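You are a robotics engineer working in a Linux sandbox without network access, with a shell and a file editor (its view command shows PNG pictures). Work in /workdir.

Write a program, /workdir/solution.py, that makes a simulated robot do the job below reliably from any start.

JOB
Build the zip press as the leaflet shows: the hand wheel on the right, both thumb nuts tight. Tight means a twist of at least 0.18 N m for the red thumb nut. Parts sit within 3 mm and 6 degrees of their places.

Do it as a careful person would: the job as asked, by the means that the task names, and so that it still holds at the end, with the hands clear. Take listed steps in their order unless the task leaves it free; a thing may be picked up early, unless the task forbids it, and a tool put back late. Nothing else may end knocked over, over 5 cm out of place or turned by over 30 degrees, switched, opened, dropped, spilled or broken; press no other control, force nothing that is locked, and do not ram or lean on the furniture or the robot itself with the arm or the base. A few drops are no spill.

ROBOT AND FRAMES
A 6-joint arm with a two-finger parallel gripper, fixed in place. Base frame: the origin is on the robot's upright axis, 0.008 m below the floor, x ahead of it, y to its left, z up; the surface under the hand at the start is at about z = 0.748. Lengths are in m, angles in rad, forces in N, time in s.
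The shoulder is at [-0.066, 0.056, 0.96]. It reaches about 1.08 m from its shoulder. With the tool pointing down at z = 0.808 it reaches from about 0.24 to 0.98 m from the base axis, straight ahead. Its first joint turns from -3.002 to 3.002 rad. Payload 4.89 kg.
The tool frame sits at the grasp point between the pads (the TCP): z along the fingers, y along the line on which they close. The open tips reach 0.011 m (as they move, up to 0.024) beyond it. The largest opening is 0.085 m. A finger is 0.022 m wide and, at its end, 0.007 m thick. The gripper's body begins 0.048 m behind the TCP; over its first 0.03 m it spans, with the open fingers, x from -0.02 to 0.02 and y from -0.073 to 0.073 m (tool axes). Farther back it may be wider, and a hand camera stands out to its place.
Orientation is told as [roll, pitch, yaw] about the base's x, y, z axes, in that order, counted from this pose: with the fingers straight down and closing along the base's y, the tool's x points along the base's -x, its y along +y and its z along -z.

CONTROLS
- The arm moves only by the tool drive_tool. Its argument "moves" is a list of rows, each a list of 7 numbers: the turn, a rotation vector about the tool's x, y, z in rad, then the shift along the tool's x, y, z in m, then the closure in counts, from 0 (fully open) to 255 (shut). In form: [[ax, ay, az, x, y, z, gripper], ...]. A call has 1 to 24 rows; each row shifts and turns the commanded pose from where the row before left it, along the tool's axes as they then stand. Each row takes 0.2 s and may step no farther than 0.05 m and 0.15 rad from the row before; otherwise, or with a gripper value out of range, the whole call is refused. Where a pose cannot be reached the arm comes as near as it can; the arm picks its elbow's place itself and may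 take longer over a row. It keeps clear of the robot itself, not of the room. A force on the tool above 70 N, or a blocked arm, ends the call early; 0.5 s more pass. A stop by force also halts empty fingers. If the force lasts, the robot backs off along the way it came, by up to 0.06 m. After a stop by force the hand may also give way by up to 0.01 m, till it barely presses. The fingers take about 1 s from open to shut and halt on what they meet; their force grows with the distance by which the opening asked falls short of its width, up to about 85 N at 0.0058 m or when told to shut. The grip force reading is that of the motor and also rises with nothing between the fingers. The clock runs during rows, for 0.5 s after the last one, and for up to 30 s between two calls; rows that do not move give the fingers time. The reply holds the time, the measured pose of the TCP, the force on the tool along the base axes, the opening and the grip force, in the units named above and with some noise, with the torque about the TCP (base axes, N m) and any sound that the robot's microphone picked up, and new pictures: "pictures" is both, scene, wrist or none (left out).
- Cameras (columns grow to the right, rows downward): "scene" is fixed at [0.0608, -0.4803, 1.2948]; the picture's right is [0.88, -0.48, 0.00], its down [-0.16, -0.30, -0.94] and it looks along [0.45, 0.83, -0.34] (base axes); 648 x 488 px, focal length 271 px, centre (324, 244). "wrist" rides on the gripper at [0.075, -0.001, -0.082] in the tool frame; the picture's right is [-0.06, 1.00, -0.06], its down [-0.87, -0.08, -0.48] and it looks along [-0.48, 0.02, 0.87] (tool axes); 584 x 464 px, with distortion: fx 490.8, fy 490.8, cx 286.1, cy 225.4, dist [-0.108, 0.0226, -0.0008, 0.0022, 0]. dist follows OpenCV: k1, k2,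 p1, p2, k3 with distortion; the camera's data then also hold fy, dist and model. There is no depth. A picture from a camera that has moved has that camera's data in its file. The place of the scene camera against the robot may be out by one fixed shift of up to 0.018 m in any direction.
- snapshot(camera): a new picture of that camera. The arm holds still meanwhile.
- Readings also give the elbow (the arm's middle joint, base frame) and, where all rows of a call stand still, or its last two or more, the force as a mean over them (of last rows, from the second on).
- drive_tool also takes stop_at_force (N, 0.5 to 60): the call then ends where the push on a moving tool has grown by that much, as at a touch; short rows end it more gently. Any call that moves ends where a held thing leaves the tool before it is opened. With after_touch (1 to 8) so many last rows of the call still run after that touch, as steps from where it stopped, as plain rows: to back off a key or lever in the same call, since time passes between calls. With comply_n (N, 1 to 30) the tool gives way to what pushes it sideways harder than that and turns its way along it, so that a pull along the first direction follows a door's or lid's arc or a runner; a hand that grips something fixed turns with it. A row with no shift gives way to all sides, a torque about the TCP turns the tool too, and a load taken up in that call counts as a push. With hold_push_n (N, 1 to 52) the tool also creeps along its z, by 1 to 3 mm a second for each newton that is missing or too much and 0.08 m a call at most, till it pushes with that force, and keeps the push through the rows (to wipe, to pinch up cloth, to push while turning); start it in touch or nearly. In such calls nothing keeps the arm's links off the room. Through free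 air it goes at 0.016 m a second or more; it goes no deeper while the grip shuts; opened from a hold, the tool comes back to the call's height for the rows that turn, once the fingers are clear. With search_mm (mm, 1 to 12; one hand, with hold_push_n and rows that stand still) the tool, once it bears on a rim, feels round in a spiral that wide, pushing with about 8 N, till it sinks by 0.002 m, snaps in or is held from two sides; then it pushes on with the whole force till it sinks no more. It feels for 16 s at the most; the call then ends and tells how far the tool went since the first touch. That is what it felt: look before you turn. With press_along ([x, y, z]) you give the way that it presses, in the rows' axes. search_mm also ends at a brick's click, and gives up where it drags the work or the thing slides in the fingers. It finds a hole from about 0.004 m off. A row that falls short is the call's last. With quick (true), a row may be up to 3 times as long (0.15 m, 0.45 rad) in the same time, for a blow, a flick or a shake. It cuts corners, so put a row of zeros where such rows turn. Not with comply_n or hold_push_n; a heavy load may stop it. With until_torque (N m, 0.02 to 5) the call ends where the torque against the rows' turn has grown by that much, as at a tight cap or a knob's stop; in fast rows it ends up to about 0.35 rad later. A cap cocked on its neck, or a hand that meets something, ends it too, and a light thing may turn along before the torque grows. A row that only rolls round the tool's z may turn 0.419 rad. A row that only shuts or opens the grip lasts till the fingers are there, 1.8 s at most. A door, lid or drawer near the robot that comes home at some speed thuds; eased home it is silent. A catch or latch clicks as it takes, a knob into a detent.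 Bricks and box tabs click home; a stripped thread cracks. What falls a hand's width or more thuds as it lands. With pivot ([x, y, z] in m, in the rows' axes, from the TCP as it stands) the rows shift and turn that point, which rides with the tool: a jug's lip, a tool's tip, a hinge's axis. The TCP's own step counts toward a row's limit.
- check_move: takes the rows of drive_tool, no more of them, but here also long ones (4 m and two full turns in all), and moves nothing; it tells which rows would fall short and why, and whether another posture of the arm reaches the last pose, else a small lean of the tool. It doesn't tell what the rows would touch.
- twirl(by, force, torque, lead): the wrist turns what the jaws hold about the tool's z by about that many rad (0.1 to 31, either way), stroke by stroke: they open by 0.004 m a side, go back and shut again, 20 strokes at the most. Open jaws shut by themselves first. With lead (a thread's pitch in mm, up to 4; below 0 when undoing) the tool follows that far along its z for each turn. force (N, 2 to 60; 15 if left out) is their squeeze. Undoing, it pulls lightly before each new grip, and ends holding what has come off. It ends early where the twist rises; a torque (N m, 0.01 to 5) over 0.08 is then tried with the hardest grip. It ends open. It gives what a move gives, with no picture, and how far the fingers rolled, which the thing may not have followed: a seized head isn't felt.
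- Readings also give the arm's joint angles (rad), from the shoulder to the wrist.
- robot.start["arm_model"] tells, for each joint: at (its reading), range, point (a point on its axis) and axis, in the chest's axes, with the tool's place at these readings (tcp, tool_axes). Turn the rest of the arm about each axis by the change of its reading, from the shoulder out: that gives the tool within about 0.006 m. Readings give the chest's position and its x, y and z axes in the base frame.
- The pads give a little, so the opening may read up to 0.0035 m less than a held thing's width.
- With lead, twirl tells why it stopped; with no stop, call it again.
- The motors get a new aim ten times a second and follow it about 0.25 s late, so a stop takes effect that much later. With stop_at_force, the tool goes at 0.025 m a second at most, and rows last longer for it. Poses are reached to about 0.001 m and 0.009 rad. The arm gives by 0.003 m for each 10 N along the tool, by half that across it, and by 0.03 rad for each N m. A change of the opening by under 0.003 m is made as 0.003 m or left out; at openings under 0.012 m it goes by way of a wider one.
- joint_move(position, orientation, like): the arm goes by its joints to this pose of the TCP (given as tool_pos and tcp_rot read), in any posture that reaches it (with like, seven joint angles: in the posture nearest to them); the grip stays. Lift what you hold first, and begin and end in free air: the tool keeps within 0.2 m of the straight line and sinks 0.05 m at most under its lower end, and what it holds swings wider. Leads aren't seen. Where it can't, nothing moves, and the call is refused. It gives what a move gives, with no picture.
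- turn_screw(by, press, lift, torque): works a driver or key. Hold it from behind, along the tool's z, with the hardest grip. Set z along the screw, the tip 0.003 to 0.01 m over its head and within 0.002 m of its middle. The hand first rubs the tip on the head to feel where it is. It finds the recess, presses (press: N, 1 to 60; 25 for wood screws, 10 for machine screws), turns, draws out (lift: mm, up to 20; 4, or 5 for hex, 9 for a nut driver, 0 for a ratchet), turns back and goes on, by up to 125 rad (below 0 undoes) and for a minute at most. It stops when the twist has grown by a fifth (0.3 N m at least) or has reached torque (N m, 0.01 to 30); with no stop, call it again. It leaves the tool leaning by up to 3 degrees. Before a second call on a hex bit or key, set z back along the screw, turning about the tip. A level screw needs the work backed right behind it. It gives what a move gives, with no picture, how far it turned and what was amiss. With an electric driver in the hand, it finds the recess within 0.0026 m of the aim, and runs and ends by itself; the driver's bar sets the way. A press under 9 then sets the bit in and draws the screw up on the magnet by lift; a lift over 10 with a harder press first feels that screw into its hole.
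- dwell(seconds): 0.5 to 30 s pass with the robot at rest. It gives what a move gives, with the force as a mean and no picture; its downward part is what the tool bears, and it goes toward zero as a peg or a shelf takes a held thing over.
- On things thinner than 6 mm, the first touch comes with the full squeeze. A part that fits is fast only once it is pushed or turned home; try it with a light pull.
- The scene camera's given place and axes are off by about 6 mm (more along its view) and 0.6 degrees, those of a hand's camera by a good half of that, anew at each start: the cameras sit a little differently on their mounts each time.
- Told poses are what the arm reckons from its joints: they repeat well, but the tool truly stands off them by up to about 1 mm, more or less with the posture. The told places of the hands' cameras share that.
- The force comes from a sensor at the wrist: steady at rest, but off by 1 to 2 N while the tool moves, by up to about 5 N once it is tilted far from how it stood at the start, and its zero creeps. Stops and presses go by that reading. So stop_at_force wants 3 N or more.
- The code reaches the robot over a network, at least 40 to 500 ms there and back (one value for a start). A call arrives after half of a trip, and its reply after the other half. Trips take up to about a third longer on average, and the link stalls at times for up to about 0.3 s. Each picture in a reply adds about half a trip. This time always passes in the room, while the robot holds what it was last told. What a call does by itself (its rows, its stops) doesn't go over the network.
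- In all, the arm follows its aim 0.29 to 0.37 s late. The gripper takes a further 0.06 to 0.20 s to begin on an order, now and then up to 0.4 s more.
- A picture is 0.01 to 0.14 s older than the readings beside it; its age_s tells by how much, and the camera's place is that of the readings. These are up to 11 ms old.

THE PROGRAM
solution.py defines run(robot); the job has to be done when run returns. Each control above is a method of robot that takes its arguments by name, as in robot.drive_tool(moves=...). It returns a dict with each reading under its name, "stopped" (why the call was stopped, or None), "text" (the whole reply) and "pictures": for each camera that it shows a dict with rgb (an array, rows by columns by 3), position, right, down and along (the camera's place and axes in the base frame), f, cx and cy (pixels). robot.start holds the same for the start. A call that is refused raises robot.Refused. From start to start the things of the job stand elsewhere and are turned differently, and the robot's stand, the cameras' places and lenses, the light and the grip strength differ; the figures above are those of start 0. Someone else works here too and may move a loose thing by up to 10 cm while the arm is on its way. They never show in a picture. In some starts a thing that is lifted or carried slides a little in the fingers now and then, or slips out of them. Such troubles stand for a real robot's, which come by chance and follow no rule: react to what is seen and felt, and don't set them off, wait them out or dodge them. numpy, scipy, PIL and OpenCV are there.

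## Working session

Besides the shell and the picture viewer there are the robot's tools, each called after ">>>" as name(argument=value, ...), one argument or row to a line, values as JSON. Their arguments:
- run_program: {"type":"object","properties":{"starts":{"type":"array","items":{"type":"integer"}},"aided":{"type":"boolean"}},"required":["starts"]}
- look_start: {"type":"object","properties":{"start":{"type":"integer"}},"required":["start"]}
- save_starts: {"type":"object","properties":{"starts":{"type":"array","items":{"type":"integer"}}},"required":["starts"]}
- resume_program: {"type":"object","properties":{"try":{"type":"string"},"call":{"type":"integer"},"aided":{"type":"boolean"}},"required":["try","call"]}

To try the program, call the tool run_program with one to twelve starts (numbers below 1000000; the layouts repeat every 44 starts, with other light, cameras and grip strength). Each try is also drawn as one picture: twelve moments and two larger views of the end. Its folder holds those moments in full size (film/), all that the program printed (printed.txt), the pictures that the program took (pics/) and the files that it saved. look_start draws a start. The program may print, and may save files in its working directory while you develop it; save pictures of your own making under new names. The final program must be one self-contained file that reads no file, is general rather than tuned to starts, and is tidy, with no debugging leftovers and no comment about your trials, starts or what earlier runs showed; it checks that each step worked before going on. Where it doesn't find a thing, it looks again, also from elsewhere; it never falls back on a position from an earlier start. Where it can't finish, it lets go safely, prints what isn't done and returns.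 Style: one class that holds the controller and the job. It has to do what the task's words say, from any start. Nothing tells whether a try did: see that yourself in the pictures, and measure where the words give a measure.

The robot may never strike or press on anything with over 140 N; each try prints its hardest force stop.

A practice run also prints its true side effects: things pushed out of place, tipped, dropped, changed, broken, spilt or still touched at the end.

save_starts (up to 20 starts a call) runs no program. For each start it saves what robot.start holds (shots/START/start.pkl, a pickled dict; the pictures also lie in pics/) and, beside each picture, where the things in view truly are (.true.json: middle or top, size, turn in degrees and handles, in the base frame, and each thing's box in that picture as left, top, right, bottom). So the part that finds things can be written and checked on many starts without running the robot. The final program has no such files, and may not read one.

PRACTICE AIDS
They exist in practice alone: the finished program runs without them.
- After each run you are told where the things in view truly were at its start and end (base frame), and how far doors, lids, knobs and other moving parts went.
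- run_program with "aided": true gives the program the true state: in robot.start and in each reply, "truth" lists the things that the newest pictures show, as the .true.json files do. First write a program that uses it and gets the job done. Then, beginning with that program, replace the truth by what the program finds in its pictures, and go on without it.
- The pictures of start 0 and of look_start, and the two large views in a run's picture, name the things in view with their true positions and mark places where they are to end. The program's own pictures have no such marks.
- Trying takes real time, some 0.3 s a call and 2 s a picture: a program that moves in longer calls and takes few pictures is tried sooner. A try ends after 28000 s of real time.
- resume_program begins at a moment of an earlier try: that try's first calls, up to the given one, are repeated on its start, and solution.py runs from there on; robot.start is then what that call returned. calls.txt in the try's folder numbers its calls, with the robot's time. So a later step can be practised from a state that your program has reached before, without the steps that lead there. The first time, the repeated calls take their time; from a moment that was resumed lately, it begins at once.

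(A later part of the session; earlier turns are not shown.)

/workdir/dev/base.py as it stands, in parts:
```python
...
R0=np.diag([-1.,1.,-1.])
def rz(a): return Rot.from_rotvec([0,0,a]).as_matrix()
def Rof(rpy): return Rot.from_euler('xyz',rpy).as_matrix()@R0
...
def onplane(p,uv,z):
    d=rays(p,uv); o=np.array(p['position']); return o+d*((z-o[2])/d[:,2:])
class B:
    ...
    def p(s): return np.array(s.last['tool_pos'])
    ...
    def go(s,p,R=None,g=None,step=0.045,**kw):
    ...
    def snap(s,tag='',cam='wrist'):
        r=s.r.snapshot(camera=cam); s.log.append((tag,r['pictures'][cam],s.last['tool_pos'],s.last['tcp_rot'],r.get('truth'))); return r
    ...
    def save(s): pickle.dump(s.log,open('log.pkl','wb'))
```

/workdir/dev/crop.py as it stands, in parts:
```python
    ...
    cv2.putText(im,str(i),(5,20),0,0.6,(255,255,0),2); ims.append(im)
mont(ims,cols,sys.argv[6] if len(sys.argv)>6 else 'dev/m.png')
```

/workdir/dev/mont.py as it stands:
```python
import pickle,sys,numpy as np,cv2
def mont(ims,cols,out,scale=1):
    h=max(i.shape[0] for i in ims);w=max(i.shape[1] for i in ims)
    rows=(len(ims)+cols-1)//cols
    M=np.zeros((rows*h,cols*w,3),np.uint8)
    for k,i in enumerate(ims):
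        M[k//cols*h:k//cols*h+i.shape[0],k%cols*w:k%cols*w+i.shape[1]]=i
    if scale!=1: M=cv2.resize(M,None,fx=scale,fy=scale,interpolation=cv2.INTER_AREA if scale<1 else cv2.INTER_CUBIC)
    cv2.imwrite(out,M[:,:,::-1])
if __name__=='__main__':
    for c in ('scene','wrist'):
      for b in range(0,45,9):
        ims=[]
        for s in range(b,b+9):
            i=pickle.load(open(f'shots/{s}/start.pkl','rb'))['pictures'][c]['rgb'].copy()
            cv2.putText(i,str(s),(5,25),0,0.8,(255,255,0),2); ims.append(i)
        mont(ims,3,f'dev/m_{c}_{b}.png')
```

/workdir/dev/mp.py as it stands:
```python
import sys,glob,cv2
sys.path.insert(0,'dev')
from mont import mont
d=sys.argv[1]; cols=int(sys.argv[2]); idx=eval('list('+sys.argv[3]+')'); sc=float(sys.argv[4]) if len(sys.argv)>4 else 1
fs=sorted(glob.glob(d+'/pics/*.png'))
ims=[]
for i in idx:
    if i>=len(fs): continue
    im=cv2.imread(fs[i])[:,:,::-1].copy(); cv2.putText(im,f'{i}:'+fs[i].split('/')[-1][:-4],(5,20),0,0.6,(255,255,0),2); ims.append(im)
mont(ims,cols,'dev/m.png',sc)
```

```bash
mkdir -p /workdir/src && cd /workdir && cat > src/a_geom.py <<'E'
from types import SimpleNamespace as Record

import cv2
import numpy as np
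from scipy.spatial import ConvexHull
from scipy.spatial.transform import Rotation

MM = 0.001
DEG = np.pi / 180
X, Y, Z = np.eye(3)
DOWN = np.diag([-1.0, 1.0, -1.0])


# ---------------------------------------------------------------- poses (4 x 4 matrices)

def rot(vector):
    return cv2.Rodrigues(np.asarray(vector, float))[0]


def rotvec(matrix):
    return Rotation.from_matrix(matrix).as_rotvec()


def pose(place=(0, 0, 0), axes=np.eye(3)):
    out = np.eye(4)
    out[:3, :3], out[:3, 3] = axes, place
    return out


def turned(vector):
    return pose(axes=rot(vector))


def inv(frame):
    return pose(-frame[:3, :3].T @ frame[:3, 3], frame[:3, :3].T)


def apply(frame, points):
    return np.asarray(points, float) @ frame[:3, :3].T + frame[:3, 3]


def norm(vectors):
    return np.linalg.norm(vectors, axis=-1)


def unit(vectors):
    return vectors / np.maximum(norm(vectors), 1e-12)[..., None]


def heading(vector):
    return np.arctan2(vector[1], vector[0])


def flat(angle):
    return np.array([np.cos(angle), np.sin(angle), 0.0])


def wrap(angle):
    return (angle + np.pi) % (2 * np.pi) - np.pi


def gap(a, b):
    """Distance and angle between two poses."""
    return norm(a[:3, 3] - b[:3, 3]), norm(rotvec(a[:3, :3].T @ b[:3, :3]))


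# ---------------------------------------------------------------- shapes: unions of convex solids, in mm

def box(xs, ys, zs):
    return np.array([[x, y, z] for x in xs for y in ys for z in zs], float)


def lathe(profile, at=(0, 0), sides=32):
    """A solid of revolution about an upright axis, from (radius, height) pairs."""
    angles = (np.arange(sides) + 0.5) * 2 * np.pi / sides
    return np.array([[at[0] + r * np.cos(a), at[1] + r * np.sin(a), h] for r, h in profile for a in angles])


def spindle(profile, sides=32):
    """A solid of revolution about x."""
    return lathe(profile, sides=sides)[:, [2, 0, 1]]


def make_shape(solids, step):
    """Face planes of each solid, and points along the edges that show on the outside of their union."""
    solids = [np.asarray(s, float) * MM for s in solids]
    planes, rows = [], []
    for solid in solids:
        hull = ConvexHull(solid)
        planes.append(np.unique(hull.equations.round(7), axis=0))
        for face, neighbours in enumerate(hull.neighbors):
            for corner, other in enumerate(neighbours):
                n1, n2 = hull.equations[face, :3], hull.equations[other, :3]
                if other > face and n1 @ n2 < 0.9999:
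                    a, b = solid[np.delete(hull.simplices[face], corner)]
                    count = max(1, round(norm(b - a) / (step * MM)))
                    rows += [(a + (b - a) * (k + 0.5) / count, unit(b - a), n1, n2) for k in range(count)]
    points, along, n1, n2 = np.array(rows).transpose(1, 0, 2)
    cosine = (n1 * n2).sum(1, keepdims=True)

    def buried(way):
        probe = points + 0.05 * MM * way
        return np.any([(probe @ p[:, :3].T + p[:, 3]).max(1) < 0 for p in planes], axis=0)

    first, second = buried(n1 - unit(n2 - cosine * n1)), buried(n2 - unit(n1 - cosine * n2))
    outer = buried(n1 + n2)
    keep = (~first & ~second & ~outer) | (outer & (first != second))
    return Record(solids=solids, planes=planes, corners=np.vstack(solids), points=points[keep],
                  along=along[keep], n1=n1[keep], n2=n2[keep], sharp=cosine[keep, 0] < 0.9, hollow=outer[keep])
E
cat > src/c_vision.py <<'E'


# ---------------------------------------------------------------- cameras

def project(view, points):
    """Pixels of points that are given in the camera's frame."""
    depth = np.maximum(points[..., 2], 1e-3)
    x, y = points[..., 0] / depth, points[..., 1] / depth
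    k1, k2, p1, p2, k3 = view.dist
    r2 = np.minimum(x * x + y * y, 1.5)
    radial = 1 + r2 * (k1 + r2 * (k2 + r2 * k3))
    a, b = np.clip(x, -1.2, 1.2), np.clip(y, -1.2, 1.2)
    u = x * radial + 2 * p1 * a * b + p2 * (r2 + 2 * a * a)
    v = y * radial + 2 * p2 * a * b + p1 * (r2 + 2 * b * b)
    return np.stack([view.lens[0, 0] * u + view.lens[0, 2], view.lens[1, 1] * v + view.lens[1, 2]], -1)


def pixels(view, points):
    return project(view, apply(inv(view.camera), points))


def sight(view, spots):
    """Lines of sight (base axes) through pixels."""
    plain = cv2.undistortPoints(np.asarray(spots, float).reshape(-1, 1, 2), view.lens, view.dist).reshape(-1, 2)
    return unit(np.c_[plain, np.ones(len(plain))] @ view.camera[:3, :3].T)


def at_height(view, spots, height):
    ways, eye = sight(view, spots), view.camera[:3, 3]
    return eye + ways * ((height - eye[2]) / np.minimum(ways[:, 2:], -1e-3))


def sample(image, spots, mode=cv2.INTER_LINEAR):
    spots = np.asarray(spots, np.float32)
    grid = spots.reshape(spots.shape[0], -1, 2)
    return cv2.remap(image, grid, None, mode).reshape(spots.shape[:-1] + image.shape[2:])


def shadowed(shape, points, eye):
    """Which points the shape hides from the eye (all in the shape's frame)."""
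    ways = eye - points
    starts = points + unit(ways) * 0.3 * MM
    hidden = np.zeros(len(points), bool)
    for planes in shape.planes:
        height = starts @ planes[:, :3].T + planes[:, 3] + 0.02 * MM
        slope = ways @ planes[:, :3].T
        slope[np.abs(slope) < 1e-12] = 1e-12
        cross = -height / slope
        hidden |= np.where(slope < 0, cross, 0).max(1).clip(0) < np.where(slope > 0, cross, 1).min(1).clip(max=1)
    return hidden


def outline(view, shape, place, scale):
    """The pixels that a shape covers."""
    mask = np.zeros(view.clear.shape, np.uint8)
    to_camera = inv(view.camera) @ place
    for solid in shape.solids:
        spots = project(view, apply(to_camera, solid * scale)).clip(-4000, 4000)
        cv2.fillConvexPoly(mask, cv2.convexHull(np.round(spots * 16).astype(np.int32)), 1, shift=4)
    return mask


# ---------------------------------------------------------------- fitting a shape's edges to pictures

def visible_edges(view, shape, place, scale, others=()):
    """Indices of the edge points that this view shows; others are (shape, pose) pairs that may hide them."""
    eye = apply(inv(place), view.camera[:3, 3]) / scale
    ways = eye - shape.points
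    front1, front2 = (ways * shape.n1).sum(1) > 0, (ways * shape.n2).sum(1) > 0
    index = np.flatnonzero((front1 != front2) | (front1 & shape.sharp))
    if len(index):
        spots = pixels(view, apply(place, shape.points[index] * scale))
        index = index[sample(view.clear, spots, cv2.INTER_NEAREST) > 0]
    index = index[~shadowed(shape, shape.points[index], eye)]
    for other, other_place in others:
        points = apply(inv(other_place) @ place, shape.points[index] * scale) / scale
        index = index[~shadowed(other, points, apply(inv(other_place), view.camera[:3, 3]) / scale)]
    return index, (front1 != front2)[index]


def edge_offsets(view, spots, normals, reach):
    """For each spot, the offset along its normal of the likeliest edge in the picture, and that edge's contrast."""
    steps = np.arange(-reach - 1.5, reach + 1.6, 0.5)
    line = spots[:, None] + steps[None, :, None] * normals[:, None]
    aside = (normals[:, ::-1] * [1, -1])[:, None]
    colour = sum(sample(view.image, line + k * aside) for k in (-1.2, 0, 1.2)) / 3
    slope = norm(colour[:, 2:] - colour[:, :-2])
    before, here, after = slope[:, :-2], slope[:, 1:-1], slope[:, 2:]
    steps = steps[2:-2]
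    merit = np.sqrt(here) * ((here >= before) & (here > after)) * np.exp(-(steps / reach) ** 2)
    best = (np.arange(len(spots)), merit.argmax(1))
    bend = np.minimum(before[best] - 2 * here[best] + after[best], -1e-9)
    offset = steps[best[1]] + np.clip(0.25 * (before[best] - after[best]) / bend, -0.25, 0.25)
    return offset, here[best] * (merit[best] > 0) / view.grain


def edge_terms(view, shape, place, scale, seen, reach):
    """Residuals (px), weights and their derivatives by the shape's pose and scale and by the camera's pose."""
    index, rim = seen
    to_camera = inv(view.camera) @ place
    own = shape.points[index] * scale
    points = apply(to_camera, own)
    spots = project(view, points)
    slopes = np.stack([project(view, points + 1e-6 * axis) - spots for axis in (X, Y, Z)], -1) * 1e6
    tangents = np.einsum('nij,nj->ni', slopes, shape.along[index] @ to_camera[:3, :3].T)
    normals = unit(tangents[:, ::-1] * [1, -1])
    offset, contrast = edge_offsets(view, spots, normals, reach)
    pull = np.einsum('ni,nij->nj', normals, slopes)
    own_pull = pull @ to_camera[:3, :3]
    length = np.minimum(norm(tangents) / norm(pull), 1) * np.where(rim, 1, 0.5)
    found = np.clip((contrast - 2) / 4, 0, 1)
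    return Record(offset=offset, length=length, found=found, spots=spots, normals=normals,
                  weight=length * found / (1 + (offset / (0.35 * reach)) ** 2) ** 2,
                  by_pose=np.c_[own_pull, np.cross(own, own_pull), (own_pull * shape.points[index]).sum(1)],
                  by_camera=-np.c_[pull, np.cross(points, pull)])


def agreement(terms):
    """The share of a shape's visible edges that the pictures show where they should be."""
    total = sum(t.length.sum() for t in terms)
    return sum((t.length * t.found * np.exp(-t.offset ** 2)).sum() for t in terms) / max(total, 10)


def nudge(step):
    return pose(step[:3], rot(step[3:6]))
E
cat > dev/lib.py <<'E'
import pickle,glob,sys,os
sys.path.insert(0,'/workdir/dev')
from mont import mont
for f in sorted(glob.glob('/workdir/src/*.py')): exec(compile(open(f).read(),f,'exec'))
np.set_printoptions(precision=3,suppress=True,linewidth=200)
def mkview(p):
    u,_,v=np.linalg.svd(np.array([p['right'],p['down'],p['along']]).T)
    cam=pose(p['position'],u@v)
    im=cv2.GaussianBlur(p['rgb'].astype(np.float32),(0,0),0.7)
    clear=np.zeros(im.shape[:2],np.uint8); clear[5:-5,5:-5]=1
    clear[298:,:178]=0; clear[305:,495:]=0
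    g=np.median(norm(im[:,1:]-im[:,:-1]))
    return Record(rgb=p['rgb'],image=im,told=cam,camera=cam.copy(),dist=np.array(p.get('dist',np.zeros(5)),float),clear=clear,grain=max(g,0.5),
       lens=np.array([[p['f'],0,p['cx']],[0,p.get('fy',p['f']),p['cy']],[0,0,1.]]))
def draw(view,shape,place,scale,z=2,crop=True,others=(),im=None):
    if im is None:
        im=cv2.resize(view.rgb,None,fx=z,fy=z,interpolation=cv2.INTER_CUBIC); im=(255*(im/255.)**0.7).astype(np.uint8)
    seen=visible_edges(view,shape,place,scale,others)
    if len(seen[0])==0: return im
    t=edge_terms(view,shape,place,scale,seen,2)
    for s,o,f in zip(t.spots,t.offset,t.found):
        c=(255,255,0) if f>0.5 and abs(o)<0.6 else (255,0,0) if f>.5 else (255,0,255)
        cv2.circle(im,tuple(np.round(((s+.5)*z-.5)*16).astype(int)),14,c,-1,cv2.LINE_AA,4)
    if crop:
        a=np.maximum((t.spots.min(0)-12)*z,0).astype(int); b=((t.spots.max(0)+12)*z).astype(int)
        im=im[a[1]:b[1],a[0]:b[0]]
    return im
E
cat > dev/meas.py <<'E'
# joint fit of shape parameters, object poses and hand-eye on start 10 close-ups (real mm, scale 1)
from lib import *
import json
def frame(q):
    S=[box((-q.px,q.px),(q.pf,q.pb),(0,q.pt))]
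    for sx in (-1,1):
        S.append(box((sx*q.px,sx*q.ex),(q.ef,q.eb),(0,q.et)))
        S.append(lathe([(q.br,q.et),(q.br,q.bt)],(sx*q.bx,q.by),16))
        S.append(lathe([(q.nr,q.pt),(q.nr,q.nt-q.nc),(q.nr2,q.nt)],(sx*q.nx,q.ny),16))
        for sy in (-1,1):
            S.append(np.vstack([box((sx*q.x0,sx*q.x1),(sy*q.y0,sy*q.y1),(q.pt,q.h0)),box((sx*(q.x0+q.cx),sx*(q.x1-q.cx)),(sy*(q.y0+q.cy0),sy*(q.y1-q.cy1)),(q.h1,))]))
        S.append(lathe([(q.sr,q.h1),(q.sr,q.st-q.sc),(q.sr2,q.st)],(sx*q.sx,-sx*q.sy),16))
    return S
def block(q):
    S=[box((-q.x,q.x),(-q.w,q.w),(0,q.fl))]
    for sy in (-1,1):
        S.append(np.vstack([box((-q.x,q.x),(sy*q.n,sy*q.w),(q.fl,q.h-q.cz)),box((-q.x,q.x),(sy*q.n2,sy*q.w),(q.h,))]))
        for sx in (-1,1): S.append(box((sx*q.g,sx*q.x),(sy*q.w,sy*q.y),(0,q.h)))
    return S
def nut(q): return [lathe([(q.c,0),(q.c,q.z0)]),lathe([(q.r,q.z0),(q.r,q.h-.6),(q.r-.6,q.h)]),lathe([(q.hole,q.h-1),(q.hole,q.h+.15)],sides=16)]
def orange(q): return [spindle([(q.r-q.c,-q.l),(q.r,-q.l+q.c),(q.r,q.l-q.c),(q.r-q.c,q.l)]),spindle([(q.a-.7,-q.e),(q.a,-q.e+.7),(q.a,q.e-.7),(q.a-.7,q.e)],16)]
def silver(q): return [spindle([(q.r-q.c,-q.l),(q.r,-q.l+q.c),(q.r,q.l-q.c),(q.r-q.c,q.l)]),spindle([(q.a-.7,-q.e),(q.a,-q.e+.7),(q.a,q.w0)],16),spindle([(q.wr-q.wc,q.w0),(q.wr,q.w0+q.wc),(q.wr,q.w1-q.wc),(q.wr-q.wc,q.w1)])]
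def bridge(q): return [box((-q.x,q.x),(-q.y,q.y),(q.z0,q.h))]+[lathe([(q.r,q.h-1),(q.r,q.h+.15)],(s*q.hx,-s*q.hy),16) for s in(-1,1)]
def shelf(q):
    S=[box((-q.x,q.x),(-q.y,q.y),(q.z0,q.z1))]
    for s in(-1,1): S+=[box((s*q.rx,s*q.x),(-q.y,q.y),(q.z1,q.h)),box((s*q.l0,s*q.l1),(q.lf,q.lb),(0,q.z0))]
    return S
A=pickle.load(open('runs/005_start10/log.pkl','rb'));B=pickle.load(open('runs/006_start10/log.pkl','rb'))
V=lambda L:[mkview(l[1]) for l in L]
P=lambda x,y,z,a:pose((x,y,z),rot(Z*a*DEG))
O=[Record(n='frame',f=frame,v=V(A[7:]),T=P(.5574,.3163,.745,-48.5),q=dict(px=83,pf=-72,pb=31,pt=12,ex=104,ef=-64,eb=-42,et=5,br=4.5,bt=8,bx=94.5,by=-53,nr=2.5,nr2=1.5,nt=30,nc=2,nx=27.5,ny=-42,x0=51.5,x1=65,y0=10.5,y1=23.5,h0=82,h1=86,cx=2,cy0=2,cy1=0.5,sr=3,sr2=1.8,st=100,sc=2,sx=58.3,sy=17.3)),
 Record(n='block',f=block,v=V(B[:6]),T=P(.306,.671,.745,165),q=dict(x=10.2,w=9.8,fl=18,n=5,n2=6.5,cz=2,h=29,g=7.2,y=14)),
 Record(n='nut',f=nut,v=V(B[6:9]),T=P(.408,.598,.745,0),q=dict(c=8,z0=5,r=12.5,h=15.6,hole=3)),
 Record(n='orange',f=orange,v=V(B[9:14]),T=P(.304,.478,.775,-28),q=dict(r=14.4,c=1.5,l=48,a=4.8,e=72.5)),
 Record(n='silver',f=silver,v=V(B[14:19]),T=P(.719,.084,.775,-60),q=dict(r=14.4,c=1.5,l=48,a=4.8,e=72.5,w0=86,w1=99.5,wr=21.5,wc=2)),
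 Record(n='bridge',f=bridge,v=V(B[19:22]),T=P(.83,.255,.745,-41),q=dict(x=73.5,y=24.5,z0=12,h=19,r=3.5,hx=58.3,hy=17.3)),
 Record(n='shelf',f=shelf,v=V(B[23:27]+B[29:]),T=P(.469,.061,.745,-114),q=dict(x=44,y=24.5,z0=33,z1=37,h=42,rx=41,l0=19.5,l1=35.5,lf=-17,lb=17))]
mount=np.eye(4); tz=.745
def derivs(o,sh):
    # motion of each edge point per parameter: from the shift of its two face planes
    D={}
    base=[np.asarray(s)*MM for s in o.f(Record(**o.q))]; allb=np.vstack(base)
    # end corners of each sample's edge
    d=allb[None]-sh.points[:,None]; t=(d*sh.along[:,None]).sum(2); off=norm(d-t[...,None]*sh.along[:,None])
    tp=np.where((off<1e-7)&(t>0),t,9); tm=np.where((off<1e-7)&(t<=0),-t,9); ia=tp.argmin(1); ib=tm.argmin(1); w=tm.min(1)/(tp.min(1)+tm.min(1))
    for k in o.q:
        q=dict(o.q); q[k]+=1; dv=np.vstack(o.f(Record(**q)))*MM-allb
        D[k]=dv[ia]*w[:,None]+dv[ib]*(1-w[:,None])
    return np.stack(list(D.values()),-1)
for o in O: o.q0=dict(o.q)
for it,reach in enumerate([14,14,10,10,7,7,5,5,4,4,3,3,3,2,2,2,2,2]):
    n=7+sum(6+len(o.q) for o in O); H=np.zeros((n,n)); g=np.zeros(n); k=7; H[:7,:7]+=np.eye(7)*1e2
    for o in O:
        o.sh=make_shape(o.f(Record(**o.q)),2 if o.n!='block' else 1); D=derivs(o,o.sh); o.k=k; o.t=[]
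        m=len(o.q); roller=o.n in('orange','silver')
        for v in o.v:
            v.camera=v.told@mount; seen=visible_edges(v,o.sh,o.T,1); t=edge_terms(v,o.sh,o.T,1,seen,reach); o.t.append(t)
            J=np.zeros((len(t.offset),n)); J[:,:6]=t.by_camera; J[:,6]=t.by_pose[:,2]; J[:,k:k+6]=t.by_pose[:,:6]; J[:,k+6:k+6+m]=np.einsum('ni,nik->nk',t.by_pose[:,:3],D[seen[0]])
            H+=J.T@(J*t.weight[:,None]); g+=J.T@(t.weight*t.offset)
        pr=np.r_[1,1,1 if roller else 1e16,1e16,1e16,1e16 if o.n=='nut' else 1,np.full(m,1e7 if it<5 else 3)]
        H[range(k,k+6+m),range(k,k+6+m)]+=pr; k+=6+m
    x=np.linalg.solve(H,g); mount=mount@nudge(x[:6]); tz+=x[6]
    for o in O:
        o.T=o.T@nudge(x[o.k:o.k+6]); o.T[2,3]+=x[6]
        for j,kk in enumerate(o.q): o.q[kk]+=x[o.k+6+j]
print('mount',mount[:3,3]*1e3,rotvec(mount[:3,:3])/DEG,'table',tz)
for o in O:
    print(o.n,o.T[:3,3]*1e3,round(heading(o.T[:3,0])/DEG,2),[round(float(agreement([t])),2) for t in o.t]); print('   ',{k:round(float(v),2) for k,v in o.q.items()})
mont([draw(v,O[0].sh,O[0].T,1) for v in O[0].v[:6]],3,'dev/m.png')
pickle.dump((mount,[(o.n,o.T,o.q) for o in O]),open('dev/meas10.pkl','wb'))
E
time python3 dev/meas.py
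```

```text
mount [ 0.795 -1.859 -3.68 ] [ 0.024  0.096 -0.031] table 0.7446761999079287
frame [556.217 316.189 744.676] -48.5 [0.71, 0.77, 0.79, 0.78, 0.72, 0.79, 0.7]
    {'px': 83.65, 'pf': -73.88, 'pb': 34.16, 'pt': 10.87, 'ex': 105.51, 'ef': -66.02, 'eb': -42.4, 'et': 3.8, 'br': 4.7, 'bt': 6.79, 'bx': 95.87, 'by': -54.26, 'nr': 2.72, 'nr2': 1.43, 'nt': 30.1, 'nc': 6.42, 'nx': 27.64, 'ny': -43.46, 'x0': 52.33, 'x1': 66.17, 'y0': 10.25, 'y1': 24.08, 'h0': 80.83, 'h1': 82.49, 'cx': 1.48, 'cy0': 1.5, 'cy1': 1.53, 'sr': 2.92, 'sr2': 2.22, 'st': 98.81, 'sc': 4.56, 'sx': 59.28, 'sy': 17.16}
block [305.41  670.67  744.676] 164.55 [0.89, 0.87, 0.83, 0.59, 0.82, 0.83]
    {'x': 10.33, 'w': 9.98, 'fl': 18.81, 'n': 5.32, 'n2': 6.5, 'cz': 1.88, 'h': 29.72, 'g': 7.3, 'y': 14.41}
nut [407.444 598.668 744.676] 0.0 [0.77, 0.7, 0.76]
    {'c': 7.5, 'z0': 5.84, 'r': 12.92, 'h': 15.58, 'hole': 3.14}
orange [303.386 477.933 775.139] -27.86 [0.79, 0.8, 0.81, 0.63, 0.76]
    {'r': 14.47, 'c': 1.5, 'l': 47.68, 'a': 4.88, 'e': 73.0}
silver [719.084  84.492 775.06 ] -60.42 [0.79, 0.61, 0.79, 0.78, 0.73]
    {'r': 14.64, 'c': 1.55, 'l': 47.89, 'a': 4.99, 'e': 72.95, 'w0': 87.0, 'w1': 100.89, 'wr': 21.56, 'wc': 1.95}
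bridge [829.513 254.807 744.676] -41.31 [0.71, 0.91, 0.93]
    {'x': 74.01, 'y': 24.8, 'z0': 11.58, 'h': 19.28, 'r': 3.68, 'hx': 59.23, 'hy': 17.12}
shelf [468.564  61.613 744.676] -113.82 [0.6, 0.77, 0.82, 0.85, 0.85]
    {'x': 44.41, 'y': 24.49, 'z0': 33.62, 'z1': 37.16, 'h': 41.98, 'rx': 41.04, 'l0': 19.84, 'l1': 35.54, 'lf': -19.89, 'lb': 18.3}
real	0m8.979s
user	0m16.038s
sys	0m0.555s
```

View /workdir/dev/m.png

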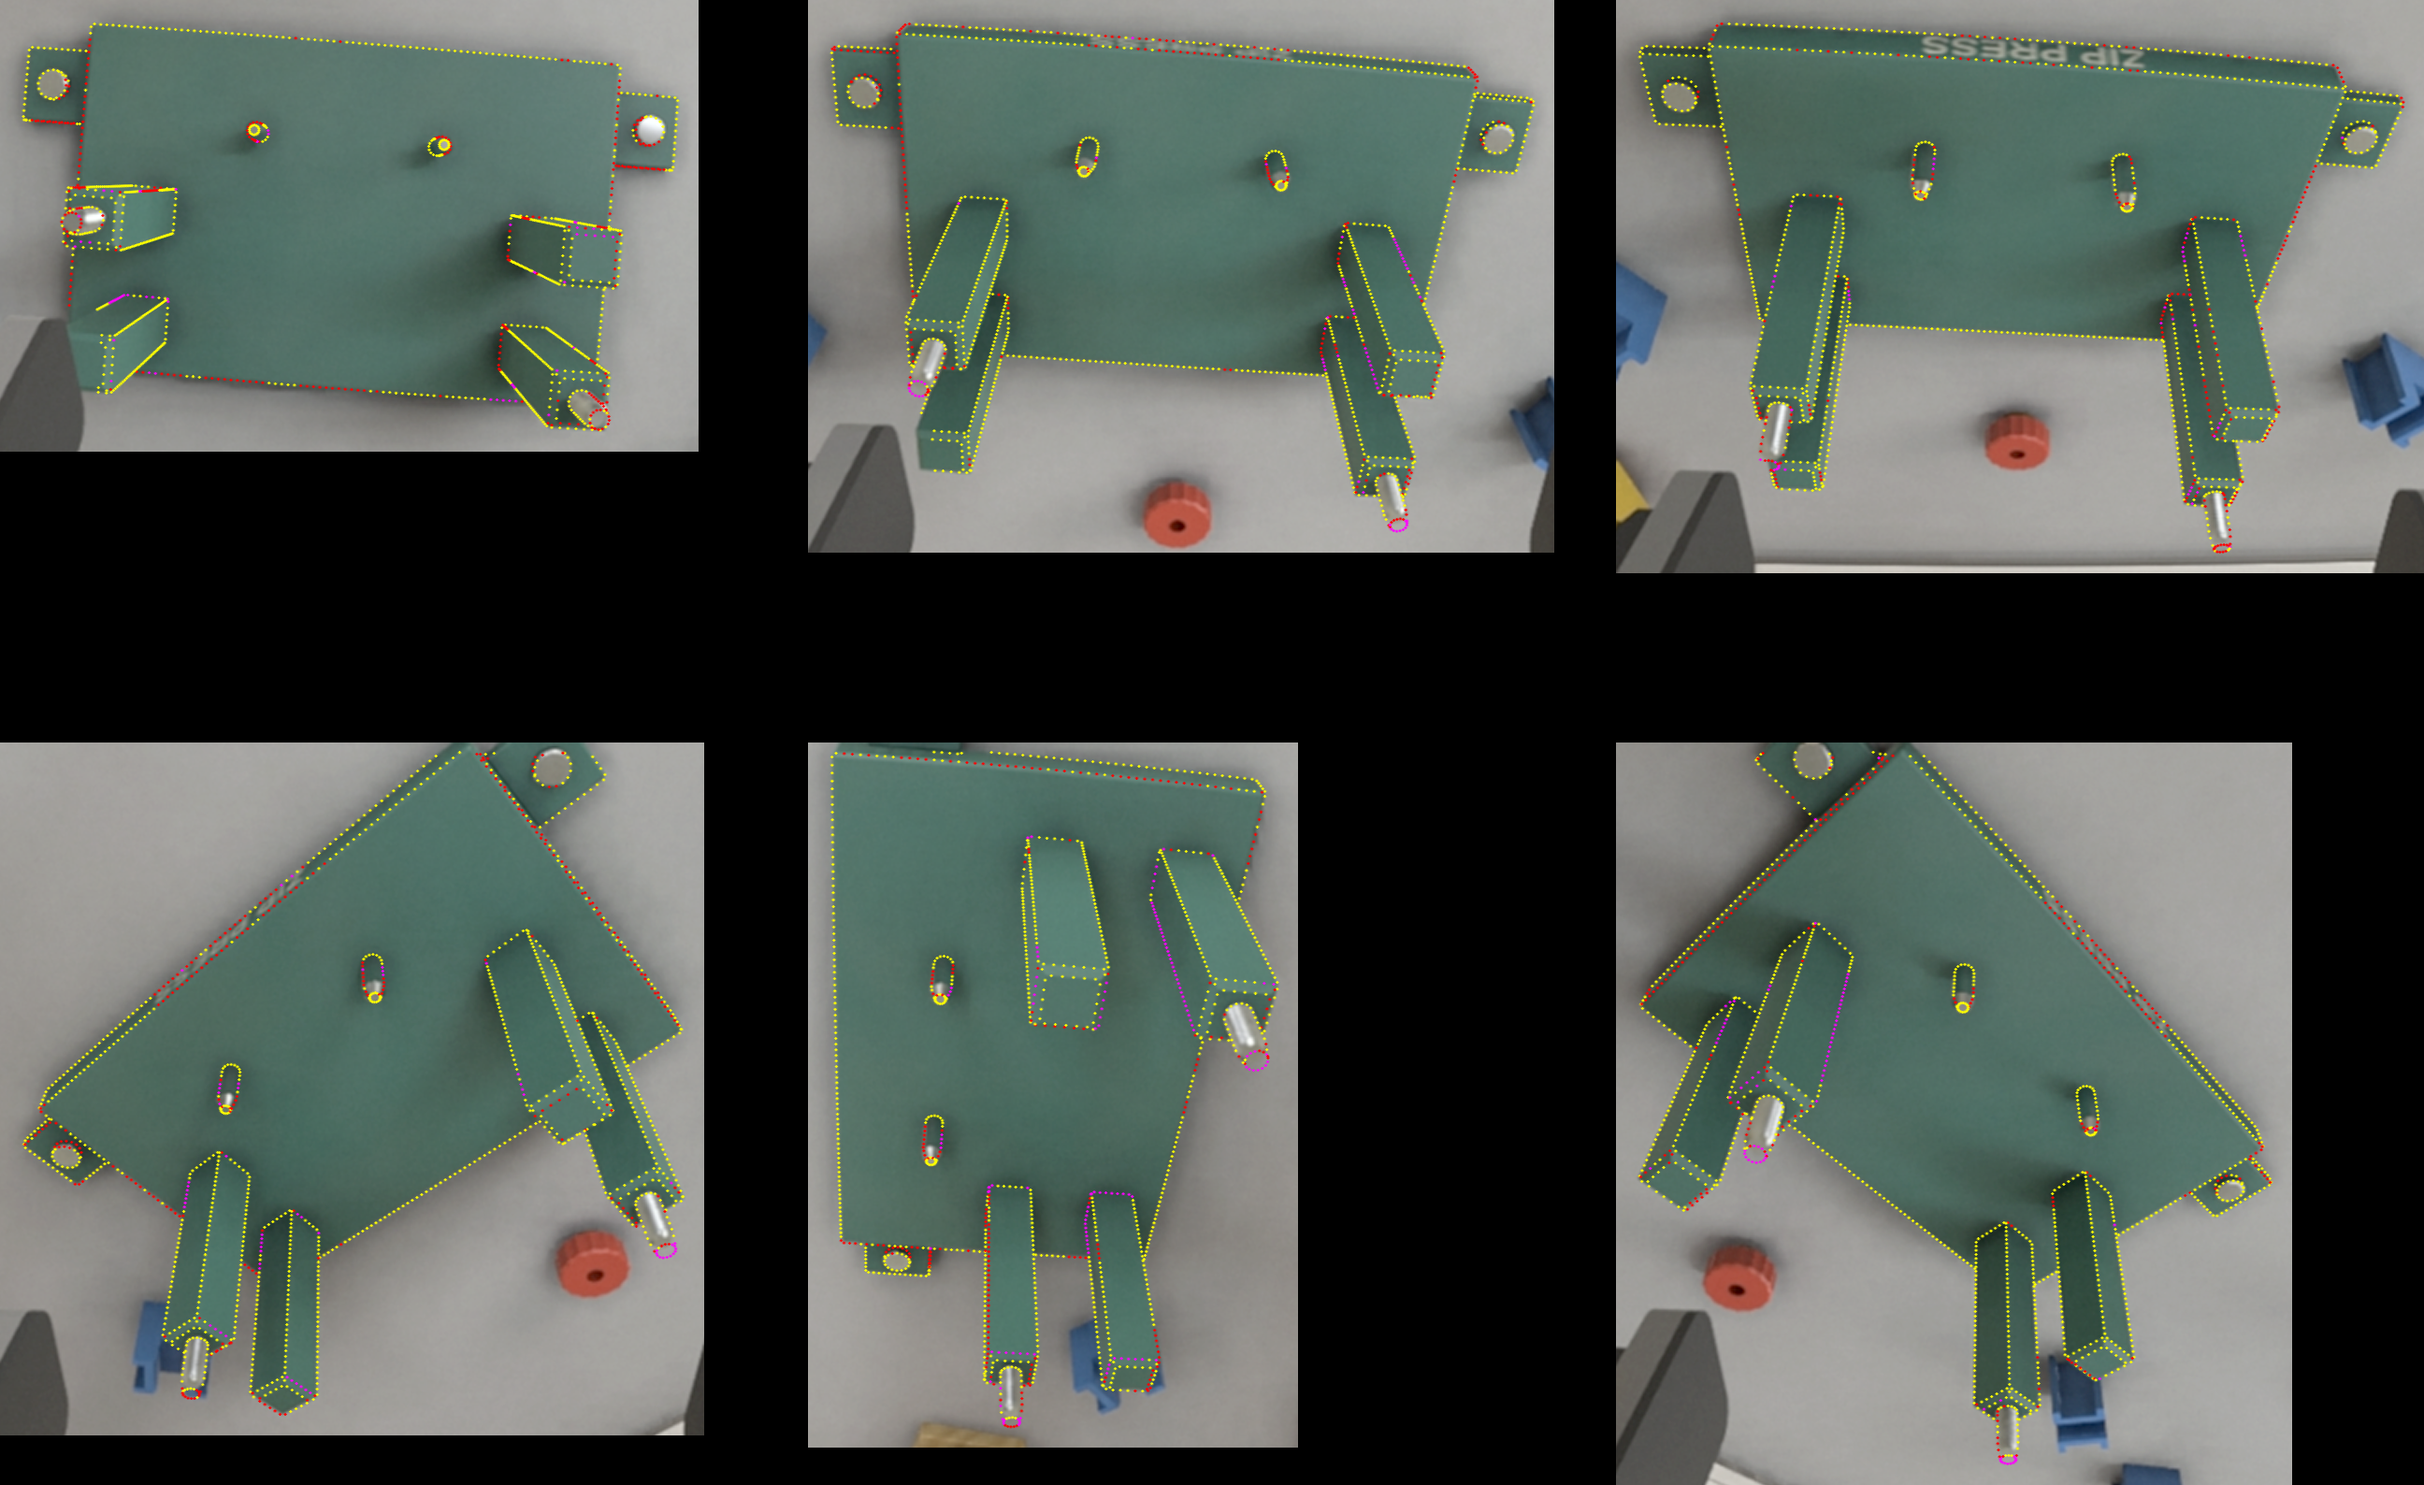

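```bash
cd /workdir
cat dev/base.py > solution.py && cat >> solution.py <<'E'
def run(robot):
    b=B(robot); D=np.radians
    def show(t,r): print(t,r['t'],r['tool_pos'],r['tcp_rot'],r['contact_force'],r['gripper_width'],r['gripper_force'],r['stopped']); b.last=r
    b.go([0.40,0.18,0.93],R0)
    for g in (0,30,60,90,120,150,180,200,215,230,255):
        show(g,robot.drive_tool(moves=[[0,0,0,0,0,0,g]])); b.snap('g')
    for i in range(5): show('still',robot.drive_tool(moves=[[0,0,0,0,0,0,255]]))
    for i in range(5): show('tiny',robot.drive_tool(moves=[[0,0,0.002,0.0003,0,0,255]]))
    for g in (255,170,90,0):
        show('go',b.go([0.40,0.18,0.78],R0,g)); show('dw',robot.dwell(seconds=1.5))
        r=robot.drive_tool(moves=[[0,0,0,0,0,0.0015,g]]*24,stop_at_force=4); show('touch',r)
        if g==255: print(r['text'],r.keys())
        show('dw',robot.dwell(seconds=1)); b.snap('touch')
        show('still',robot.drive_tool(moves=[[0,0,0,0,0,0,g]]*2))
        show('up',robot.drive_tool(moves=[[0,0,0,0,0,-0.01,g]]))
    b.go([0.40,0.18,1.0],R0,0)
    for a in (0,45,90,135,180):
        show('hand',b.go([0.42,0.42,1.12],rz(D(a))@R0,170 if a>90 else 0)); b.snap('hand','scene')
    print(robot.check_move(moves=[[0,0,0,0.9,0,0,0]]))
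    b.go([0.4355,0.0819,0.95],Rof([0.049,-0.572,-0.405]));b.go([0.4355,0.0819,0.8206])
    print(b.go([0.4355,0.05,0.8206],Rof([0.049,-0.572,0.4]))['text'])
    b.save()
E
```

```text
(no output)
```

>>> run_program(
  starts=[10],
)

```text
start 10: the program ran to its end; ended at 88 s after 76 calls; force stops 0; side effects: none; picture: runs/007_start10/film.png
truly, at the start (base frame, m): blue bearing block middle [0.67, 0.237, 0.759], turned 173.0 degrees; blue bearing block middle [0.499, 0.46, 0.759], turned 9.0 degrees; blue bearing block middle [0.306, 0.671, 0.759], turned 165.0 degrees; blue bearing block middle [0.46, 0.543, 0.759], turned 78.0 degrees; silver drive roller middle [0.726, 0.072, 0.775], turned -60.0 degrees; orange rubber roller middle [0.304, 0.478, 0.775], turned -28.0 degrees; yellow bridge plate middle [0.83, 0.255, 0.754], turned -41.0 degrees; white feed shelf middle [0.469, 0.061, 0.766], turned -114.0 degrees; red thumb nut middle [0.627, 0.392, 0.753], turned 80.0 degrees; red thumb nut middle [0.408, 0.598, 0.753], turned -105.0 degrees; tumbler middle [0.23, 0.334, 0.791], turned -75.0 degrees; wooden roller rest middle [0.303, 0.477, 0.761], turned -28.0 degrees
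truly, at the end (base frame, m): blue bearing block middle [0.67, 0.237, 0.759], turned 173.0 degrees; blue bearing block middle [0.499, 0.46, 0.759], turned 9.0 degrees; blue bearing block middle [0.306, 0.671, 0.759], turned 165.0 degrees; blue bearing block middle [0.46, 0.543, 0.759], turned 78.0 degrees; silver drive roller middle [0.726, 0.072, 0.775], turned -60.0 degrees; orange rubber roller middle [0.304, 0.478, 0.775], turned -28.0 degrees; yellow bridge plate middle [0.83, 0.255, 0.754], turned -41.0 degrees; white feed shelf middle [0.469, 0.061, 0.766], turned -114.0 degrees; red thumb nut middle [0.627, 0.392, 0.753], turned 80.0 degrees; red thumb nut middle [0.408, 0.598, 0.753], turned -105.0 degrees; tumbler middle [0.23, 0.334, 0.791], turned -75.0 degrees; wooden roller rest middle [0.303, 0.477, 0.761], turned -28.0 degrees
.0] [0.3, -0.9, 1.0] 0.0547 0.0 stopped in row 13: the force on the tool changed by as much as was asked; the commanded pose now lies on the row's line, as far along as the tool got
dw 57.2 [0.4004, 0.1799, 0.7648] [-0.002, 0.0, 0.0] [0.4, -0.3, 0.4] 0.0547 0.1 None
still 58.6 [0.4004, 0.1799, 0.7648] [-0.002, 0.0, 0.0] [0.3, -0.1, 0.1] 0.0547 0.1 None
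up 59.6 [0.4001, 0.1799, 0.7748] [-0.002, -0.002, 0.0] [-0.6, -0.5, -1.0] 0.0547 0.0 None
go 61.3 [0.4003, 0.1796, 0.7799] [0.005, 0.005, 0.0] [-0.1, -0.4, -0.2] 0.0848 0.0 None
dw 63.4 [0.4003, 0.1796, 0.7799] [0.005, 0.005, 0.0] [0.0, -0.6, -0.9] 0.0848 0.0 None
touch 67.7 [0.4002, 0.1806, 0.7557] [0.004, 0.005, 0.0] [-0.5, -0.6, 0.9] 0.0851 0.6 stopped in row 18: the force on the tool changed by as much as was asked; the commanded pose now lies on the row's line, as far along as the tool got
dw 69.3 [0.4002, 0.1805, 0.7558] [0.004, 0.005, 0.0] [-0.4, -0.2, 0.8] 0.0848 0.3 None
still 70.6 [0.4002, 0.1805, 0.7558] [0.004, 0.005, 0.0] [-0.1, -0.5, 0.6] 0.0848 0.2 None
up 71.6 [0.4002, 0.1804, 0.7659] [0.005, 0.003, 0.0] [-0.1, -0.7, -0.6] 0.0848 0.1 None
hand 75.6 [0.4202, 0.4207, 1.119] [-0.005, 0.002, 0.0] [-0.2, -0.7, -0.6] 0.0848 0.0 None
hand 77.8 [0.4205, 0.4201, 1.1204] [0.002, -0.002, 0.785] [0.0, -0.1, -0.3] 0.0848 0.1 None
hand 79.9 [0.4198, 0.4196, 1.1201] [-0.004, 0.0, 1.567] [0.3, -0.6, -0.2] 0.0848 0.2 None
hand 82.1 [0.4198, 0.4197, 1.1201] [-0.004, 0.0, 2.358] [-0.1, -0.6, -0.4] 0.0284 0.2 None
hand 84.3 [0.4202, 0.4205, 1.1204] [0.002, 0.0, -3.138] [-0.1, -0.2, 0.2] 0.0284 0.1 None
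{'stopped': None, 'text': 'would fall short: row 1 (row 1: joint 3 at its end (1 is at the shoulder); short by 0.552 m and 0.0 rad; no clear posture reaches the last pose from here)', 'would fall short': 'row 1 (row 1: joint 3 at its end (1 is at the shoulder); short by 0.552 m and 0.0 rad; no clear posture reaches the last pose from here)', 'pictures': {}}
t: 88.2
tool_pos: [0.422, 0.3501, 1.0793]
tcp_rot: [0.155, -0.058, -2.651]
contact_force: [0.2, -0.3, -0.5]
ft_torque: [0.03, 0.01, 0.02]
gripper_width: 0.0284
gripper_force: 0.0
joint angles: [0.574, 0.056, 0.0, 1.667, 1.653, 1.721, -3.058]
elbow: [0.0761, 0.019, 1.384]
out of reach, approached as far as the arm can: row 1 (row 1: joint 6 at its end (1 is at the shoulder); short by 0.018 m and 0.14 rad)
joints allow a turn about the tool's z of: [6.109, 0.0]
chest position: [-0.0002, 0.0, 0.9599]
chest axes: [[1.0, 0.0, 0.0], [0.0, 1.0, 0.0], [0.0, 0.0, 1.0]]
```

```bash
cd /workdir && cat runs/007_start10/printed.txt;  python3 dev/mp.py runs/007_start10 3 "[5,8,12,17,18,19,20,21,13]" 0.9
```

```text
0 3.3 [0.4002, 0.1802, 0.9301] [0.0, 0.0, 0.0] [-0.5, 0.1, -0.2] 0.0851 0.1 None
30 4.7 [0.4002, 0.1802, 0.9302] [0.0, 0.0, 0.0] [-0.5, 0.3, 0.0] 0.0752 0.0 None
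60 6.0 [0.4002, 0.1802, 0.9302] [0.0, 0.0, 0.0] [-0.1, -0.1, 0.1] 0.0652 0.1 None
90 7.6 [0.4002, 0.1802, 0.9301] [0.0, 0.0, 0.0] [-0.8, -0.1, -0.1] 0.0553 0.1 None
120 9.1 [0.4002, 0.1802, 0.9301] [0.0, 0.0, 0.0] [-0.5, 0.0, 0.1] 0.0452 0.1 None
150 10.6 [0.4002, 0.1802, 0.9302] [0.0, 0.0, 0.0] [-0.5, 0.0, 0.0] 0.0353 0.0 None
180 12.0 [0.4002, 0.1802, 0.9301] [0.0, 0.0, 0.0] [-0.3, 0.0, 0.4] 0.0252 0.1 None
200 13.3 [0.4002, 0.1802, 0.9302] [0.0, 0.0, 0.0] [-0.7, -0.2, 0.1] 0.0184 0.0 None
215 14.7 [0.4002, 0.1802, 0.9301] [0.0, 0.0, 0.0] [-0.6, -0.1, 0.0] 0.0131 0.3 None
230 16.0 [0.4002, 0.1802, 0.9301] [0.0, 0.0, 0.0] [-0.6, -0.1, -0.4] 0.0085 0.0 None
255 17.8 [0.4002, 0.1802, 0.9302] [0.0, 0.0, 0.0] [-0.2, 0.0, 0.2] 0.0 65.4 None
still 19.1 [0.4002, 0.1802, 0.9301] [0.0, 0.0, 0.0] [-0.2, -0.2, -0.1] 0.0 66.1 None
still 20.1 [0.4002, 0.1802, 0.9301] [0.0, 0.0, 0.0] [-0.4, 0.0, -0.1] 0.0 65.4 None
still 21.1 [0.4002, 0.1802, 0.9302] [0.0, 0.0, 0.0] [-0.4, -0.3, -0.3] 0.0 65.6 None
still 22.1 [0.4002, 0.1802, 0.9301] [0.0, 0.0, 0.0] [-0.1, -0.2, -0.2] 0.0 65.3 None
still 23.1 [0.4002, 0.1802, 0.9302] [0.0, 0.0, 0.0] [-0.3, 0.3, -0.1] 0.0 65.7 None
tiny 24.1 [0.4002, 0.1802, 0.9302] [0.0, 0.0, 0.0] [-0.4, 0.1, -0.3] 0.0 65.3 None
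tiny 25.1 [0.4002, 0.1802, 0.9301] [0.0, 0.0, 0.0] [-0.5, -0.1, 0.0] 0.0 65.4 None
tiny 26.1 [0.4002, 0.1802, 0.9302] [0.0, 0.0, -0.009] [-0.2, -0.2, 0.1] 0.0 65.8 None
tiny 27.1 [0.3988, 0.1805, 0.9303] [0.0, 0.0, -0.009] [0.0, -0.4, 0.1] 0.0 65.8 None
tiny 28.1 [0.399, 0.1804, 0.9302] [0.0, 0.0, -0.009] [0.0, 0.0, 0.2] 0.0 65.5 None
go 29.6 [0.3998, 0.1797, 0.78] [0.003, 0.002, 0.0] [0.0, -0.4, 0.1] 0.0 65.8 None
dw 31.7 [0.3997, 0.1797, 0.78] [0.003, 0.0, 0.0] [-0.1, -0.6, 0.1] 0.0 65.2 None
touch 34.3 [0.3996, 0.1797, 0.7689] [0.003, 0.0, 0.0] [-0.2, -0.4, 0.6] 0.0 65.8 stopped in row 10: the force on the tool changed by as much as was asked; the commanded pose now lies on the row's line, as far along as the tool got
t: 34.3
tool_pos: [0.3996, 0.1797, 0.7689]
tcp_rot: [0.003, 0.0, 0.0]
contact_force: [-0.2, -0.4, 0.6]
ft_torque: [0.06, -0.05, 0.04]
gripper_width: 0.0
gripper_force: 65.8
joint angles: [0.127, 0.253, 0.0, 2.487, 2.74, 1.567, 0.129]
elbow: [0.1649, 0.0209, 1.3711]
joints allow a turn about the tool's z of: [2.793, -3.142]
chest position: [-0.0002, 0.0, 0.9599]
chest axes: [[1.0, 0.0, 0.0], [0.0, 1.0, 0.0], [0.0, 0.0, 1.0]]
stopped in row 10: the force on the tool changed by as much as was asked; the commanded pose now lies on the row's line, as far along as the tool got dict_keys(['stopped', 'text', 't', 'tool_pos', 'tcp_rot', 'contact_force', 'ft_torque', 'gripper_width', 'gripper_force', 'joint angles', 'elbow', "joints allow a turn about the tool's z of", 'chest position', 'chest axes', 'stopped in row 10', 'pictures'])
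dw 36.0 [0.3996, 0.1797, 0.7689] [0.003, 0.0, 0.0] [0.1, -0.4, 0.3] 0.0 65.3 None
still 37.3 [0.3996, 0.1797, 0.7689] [0.003, 0.0, 0.0] [0.3, -0.5, 0.3] 0.0 66.1 None
up 38.3 [0.3994, 0.1797, 0.7782] [0.003, 0.0, 0.0] [0.5, -0.6, -0.2] 0.0 65.5 None
go 40.0 [0.4007, 0.1803, 0.7804] [-0.005, 0.0, 0.0] [-0.1, -0.4, -0.6] 0.0281 0.1 None
dw 42.0 [0.4007, 0.1803, 0.7804] [-0.005, 0.0, 0.0] [-0.1, -0.6, -0.4] 0.0281 0.0 None
touch 44.8 [0.4005, 0.1804, 0.7685] [-0.003, 0.0, 0.0] [-0.2, -0.6, 0.7] 0.0281 0.1 stopped in row 10: the force on the tool changed by as much as was asked; the commanded pose now lies on the row's line, as far along as the tool got
dw 46.4 [0.4005, 0.1804, 0.7686] [-0.005, 0.0, 0.0] [-0.1, -0.4, 0.2] 0.0281 0.0 None
still 47.7 [0.4005, 0.1804, 0.7686] [-0.005, 0.0, 0.0] [-0.2, -0.3, 0.2] 0.0281 0.2 None
up 48.7 [0.4005, 0.18, 0.7785] [-0.005, 0.0, 0.0] [0.1, -0.7, -0.8] 0.0281 0.0 None
go 50.4 [0.4003, 0.1802, 0.7795] [-0.005, 0.0, 0.0] [0.0, -0.7, -0.5] 0.0547 0.1 None
dw 52.5 [0.4003, 0.1802, 0.7795] [-0.005, 0.0, 0.0] [0.0, -0.9, -0.6] 0.0547 0.2 None
touch 55.6 [0.4004, 0.1799, 0.7647] [-0.002, 0.0, 0.0] [0.3, -0.9, 1.0] 0.0547 0.0 stopped in row 13: the force on the tool changed by as much as was asked; the commanded pose now lies on the row's line, as far along as the tool got
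dw 57.2 [0.4004, 0.1799, 0.7648] [-0.002, 0.0, 0.0] [0.4, -0.3, 0.4] 0.0547 0.1 None
still 58.6 [0.4004, 0.1799, 0.7648] [-0.002, 0.0, 0.0] [0.3, -0.1, 0.1] 0.0547 0.1 None
up 59.6 [0.4001, 0.1799, 0.7748] [-0.002, -0.002, 0.0] [-0.6, -0.5, -1.0] 0.0547 0.0 None
go 61.3 [0.4003, 0.1796, 0.7799] [0.005, 0.005, 0.0] [-0.1, -0.4, -0.2] 0.0848 0.0 None
dw 63.4 [0.4003, 0.1796, 0.7799] [0.005, 0.005, 0.0] [0.0, -0.6, -0.9] 0.0848 0.0 None
touch 67.7 [0.4002, 0.1806, 0.7557] [0.004, 0.005, 0.0] [-0.5, -0.6, 0.9] 0.0851 0.6 stopped in row 18: the force on the tool changed by as much as was asked; the commanded pose now lies on the row's line, as far along as the tool got
dw 69.3 [0.4002, 0.1805, 0.7558] [0.004, 0.005, 0.0] [-0.4, -0.2, 0.8] 0.0848 0.3 None
still 70.6 [0.4002, 0.1805, 0.7558] [0.004, 0.005, 0.0] [-0.1, -0.5, 0.6] 0.0848 0.2 None
up 71.6 [0.4002, 0.1804, 0.7659] [0.005, 0.003, 0.0] [-0.1, -0.7, -0.6] 0.0848 0.1 None
hand 75.6 [0.4202, 0.4207, 1.119] [-0.005, 0.002, 0.0] [-0.2, -0.7, -0.6] 0.0848 0.0 None
hand 77.8 [0.4205, 0.4201, 1.1204] [0.002, -0.002, 0.785] [0.0, -0.1, -0.3] 0.0848 0.1 None
hand 79.9 [0.4198, 0.4196, 1.1201] [-0.004, 0.0, 1.567] [0.3, -0.6, -0.2] 0.0848 0.2 None
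hand 82.1 [0.4198, 0.4197, 1.1201] [-0.004, 0.0, 2.358] [-0.1, -0.6, -0.4] 0.0284 0.2 None
hand 84.3 [0.4202, 0.4205, 1.1204] [0.002, 0.0, -3.138] [-0.1, -0.2, 0.2] 0.0284 0.1 None
{'stopped': None, 'text': 'would fall short: row 1 (row 1: joint 3 at its end (1 is at the shoulder); short by 0.552 m and 0.0 rad; no clear posture reaches the last pose from here)', 'would fall short': 'row 1 (row 1: joint 3 at its end (1 is at the shoulder); short by 0.552 m and 0.0 rad; no clear posture reaches the last pose from here)', 'pictures': {}}
t: 88.2
tool_pos: [0.422, 0.3501, 1.0793]
tcp_rot: [0.155, -0.058, -2.651]
contact_force: [0.2, -0.3, -0.5]
ft_torque: [0.03, 0.01, 0.02]
gripper_width: 0.0284
gripper_force: 0.0
joint angles: [0.574, 0.056, 0.0, 1.667, 1.653, 1.721, -3.058]
elbow: [0.0761, 0.019, 1.384]
out of reach, approached as far as the arm can: row 1 (row 1: joint 6 at its end (1 is at the shoulder); short by 0.018 m and 0.14 rad)
joints allow a turn about the tool's z of: [6.109, 0.0]
chest position: [-0.0002, 0.0, 0.9599]
chest axes: [[1.0, 0.0, 0.0], [0.0, 1.0, 0.0], [0.0, 0.0, 1.0]]
```

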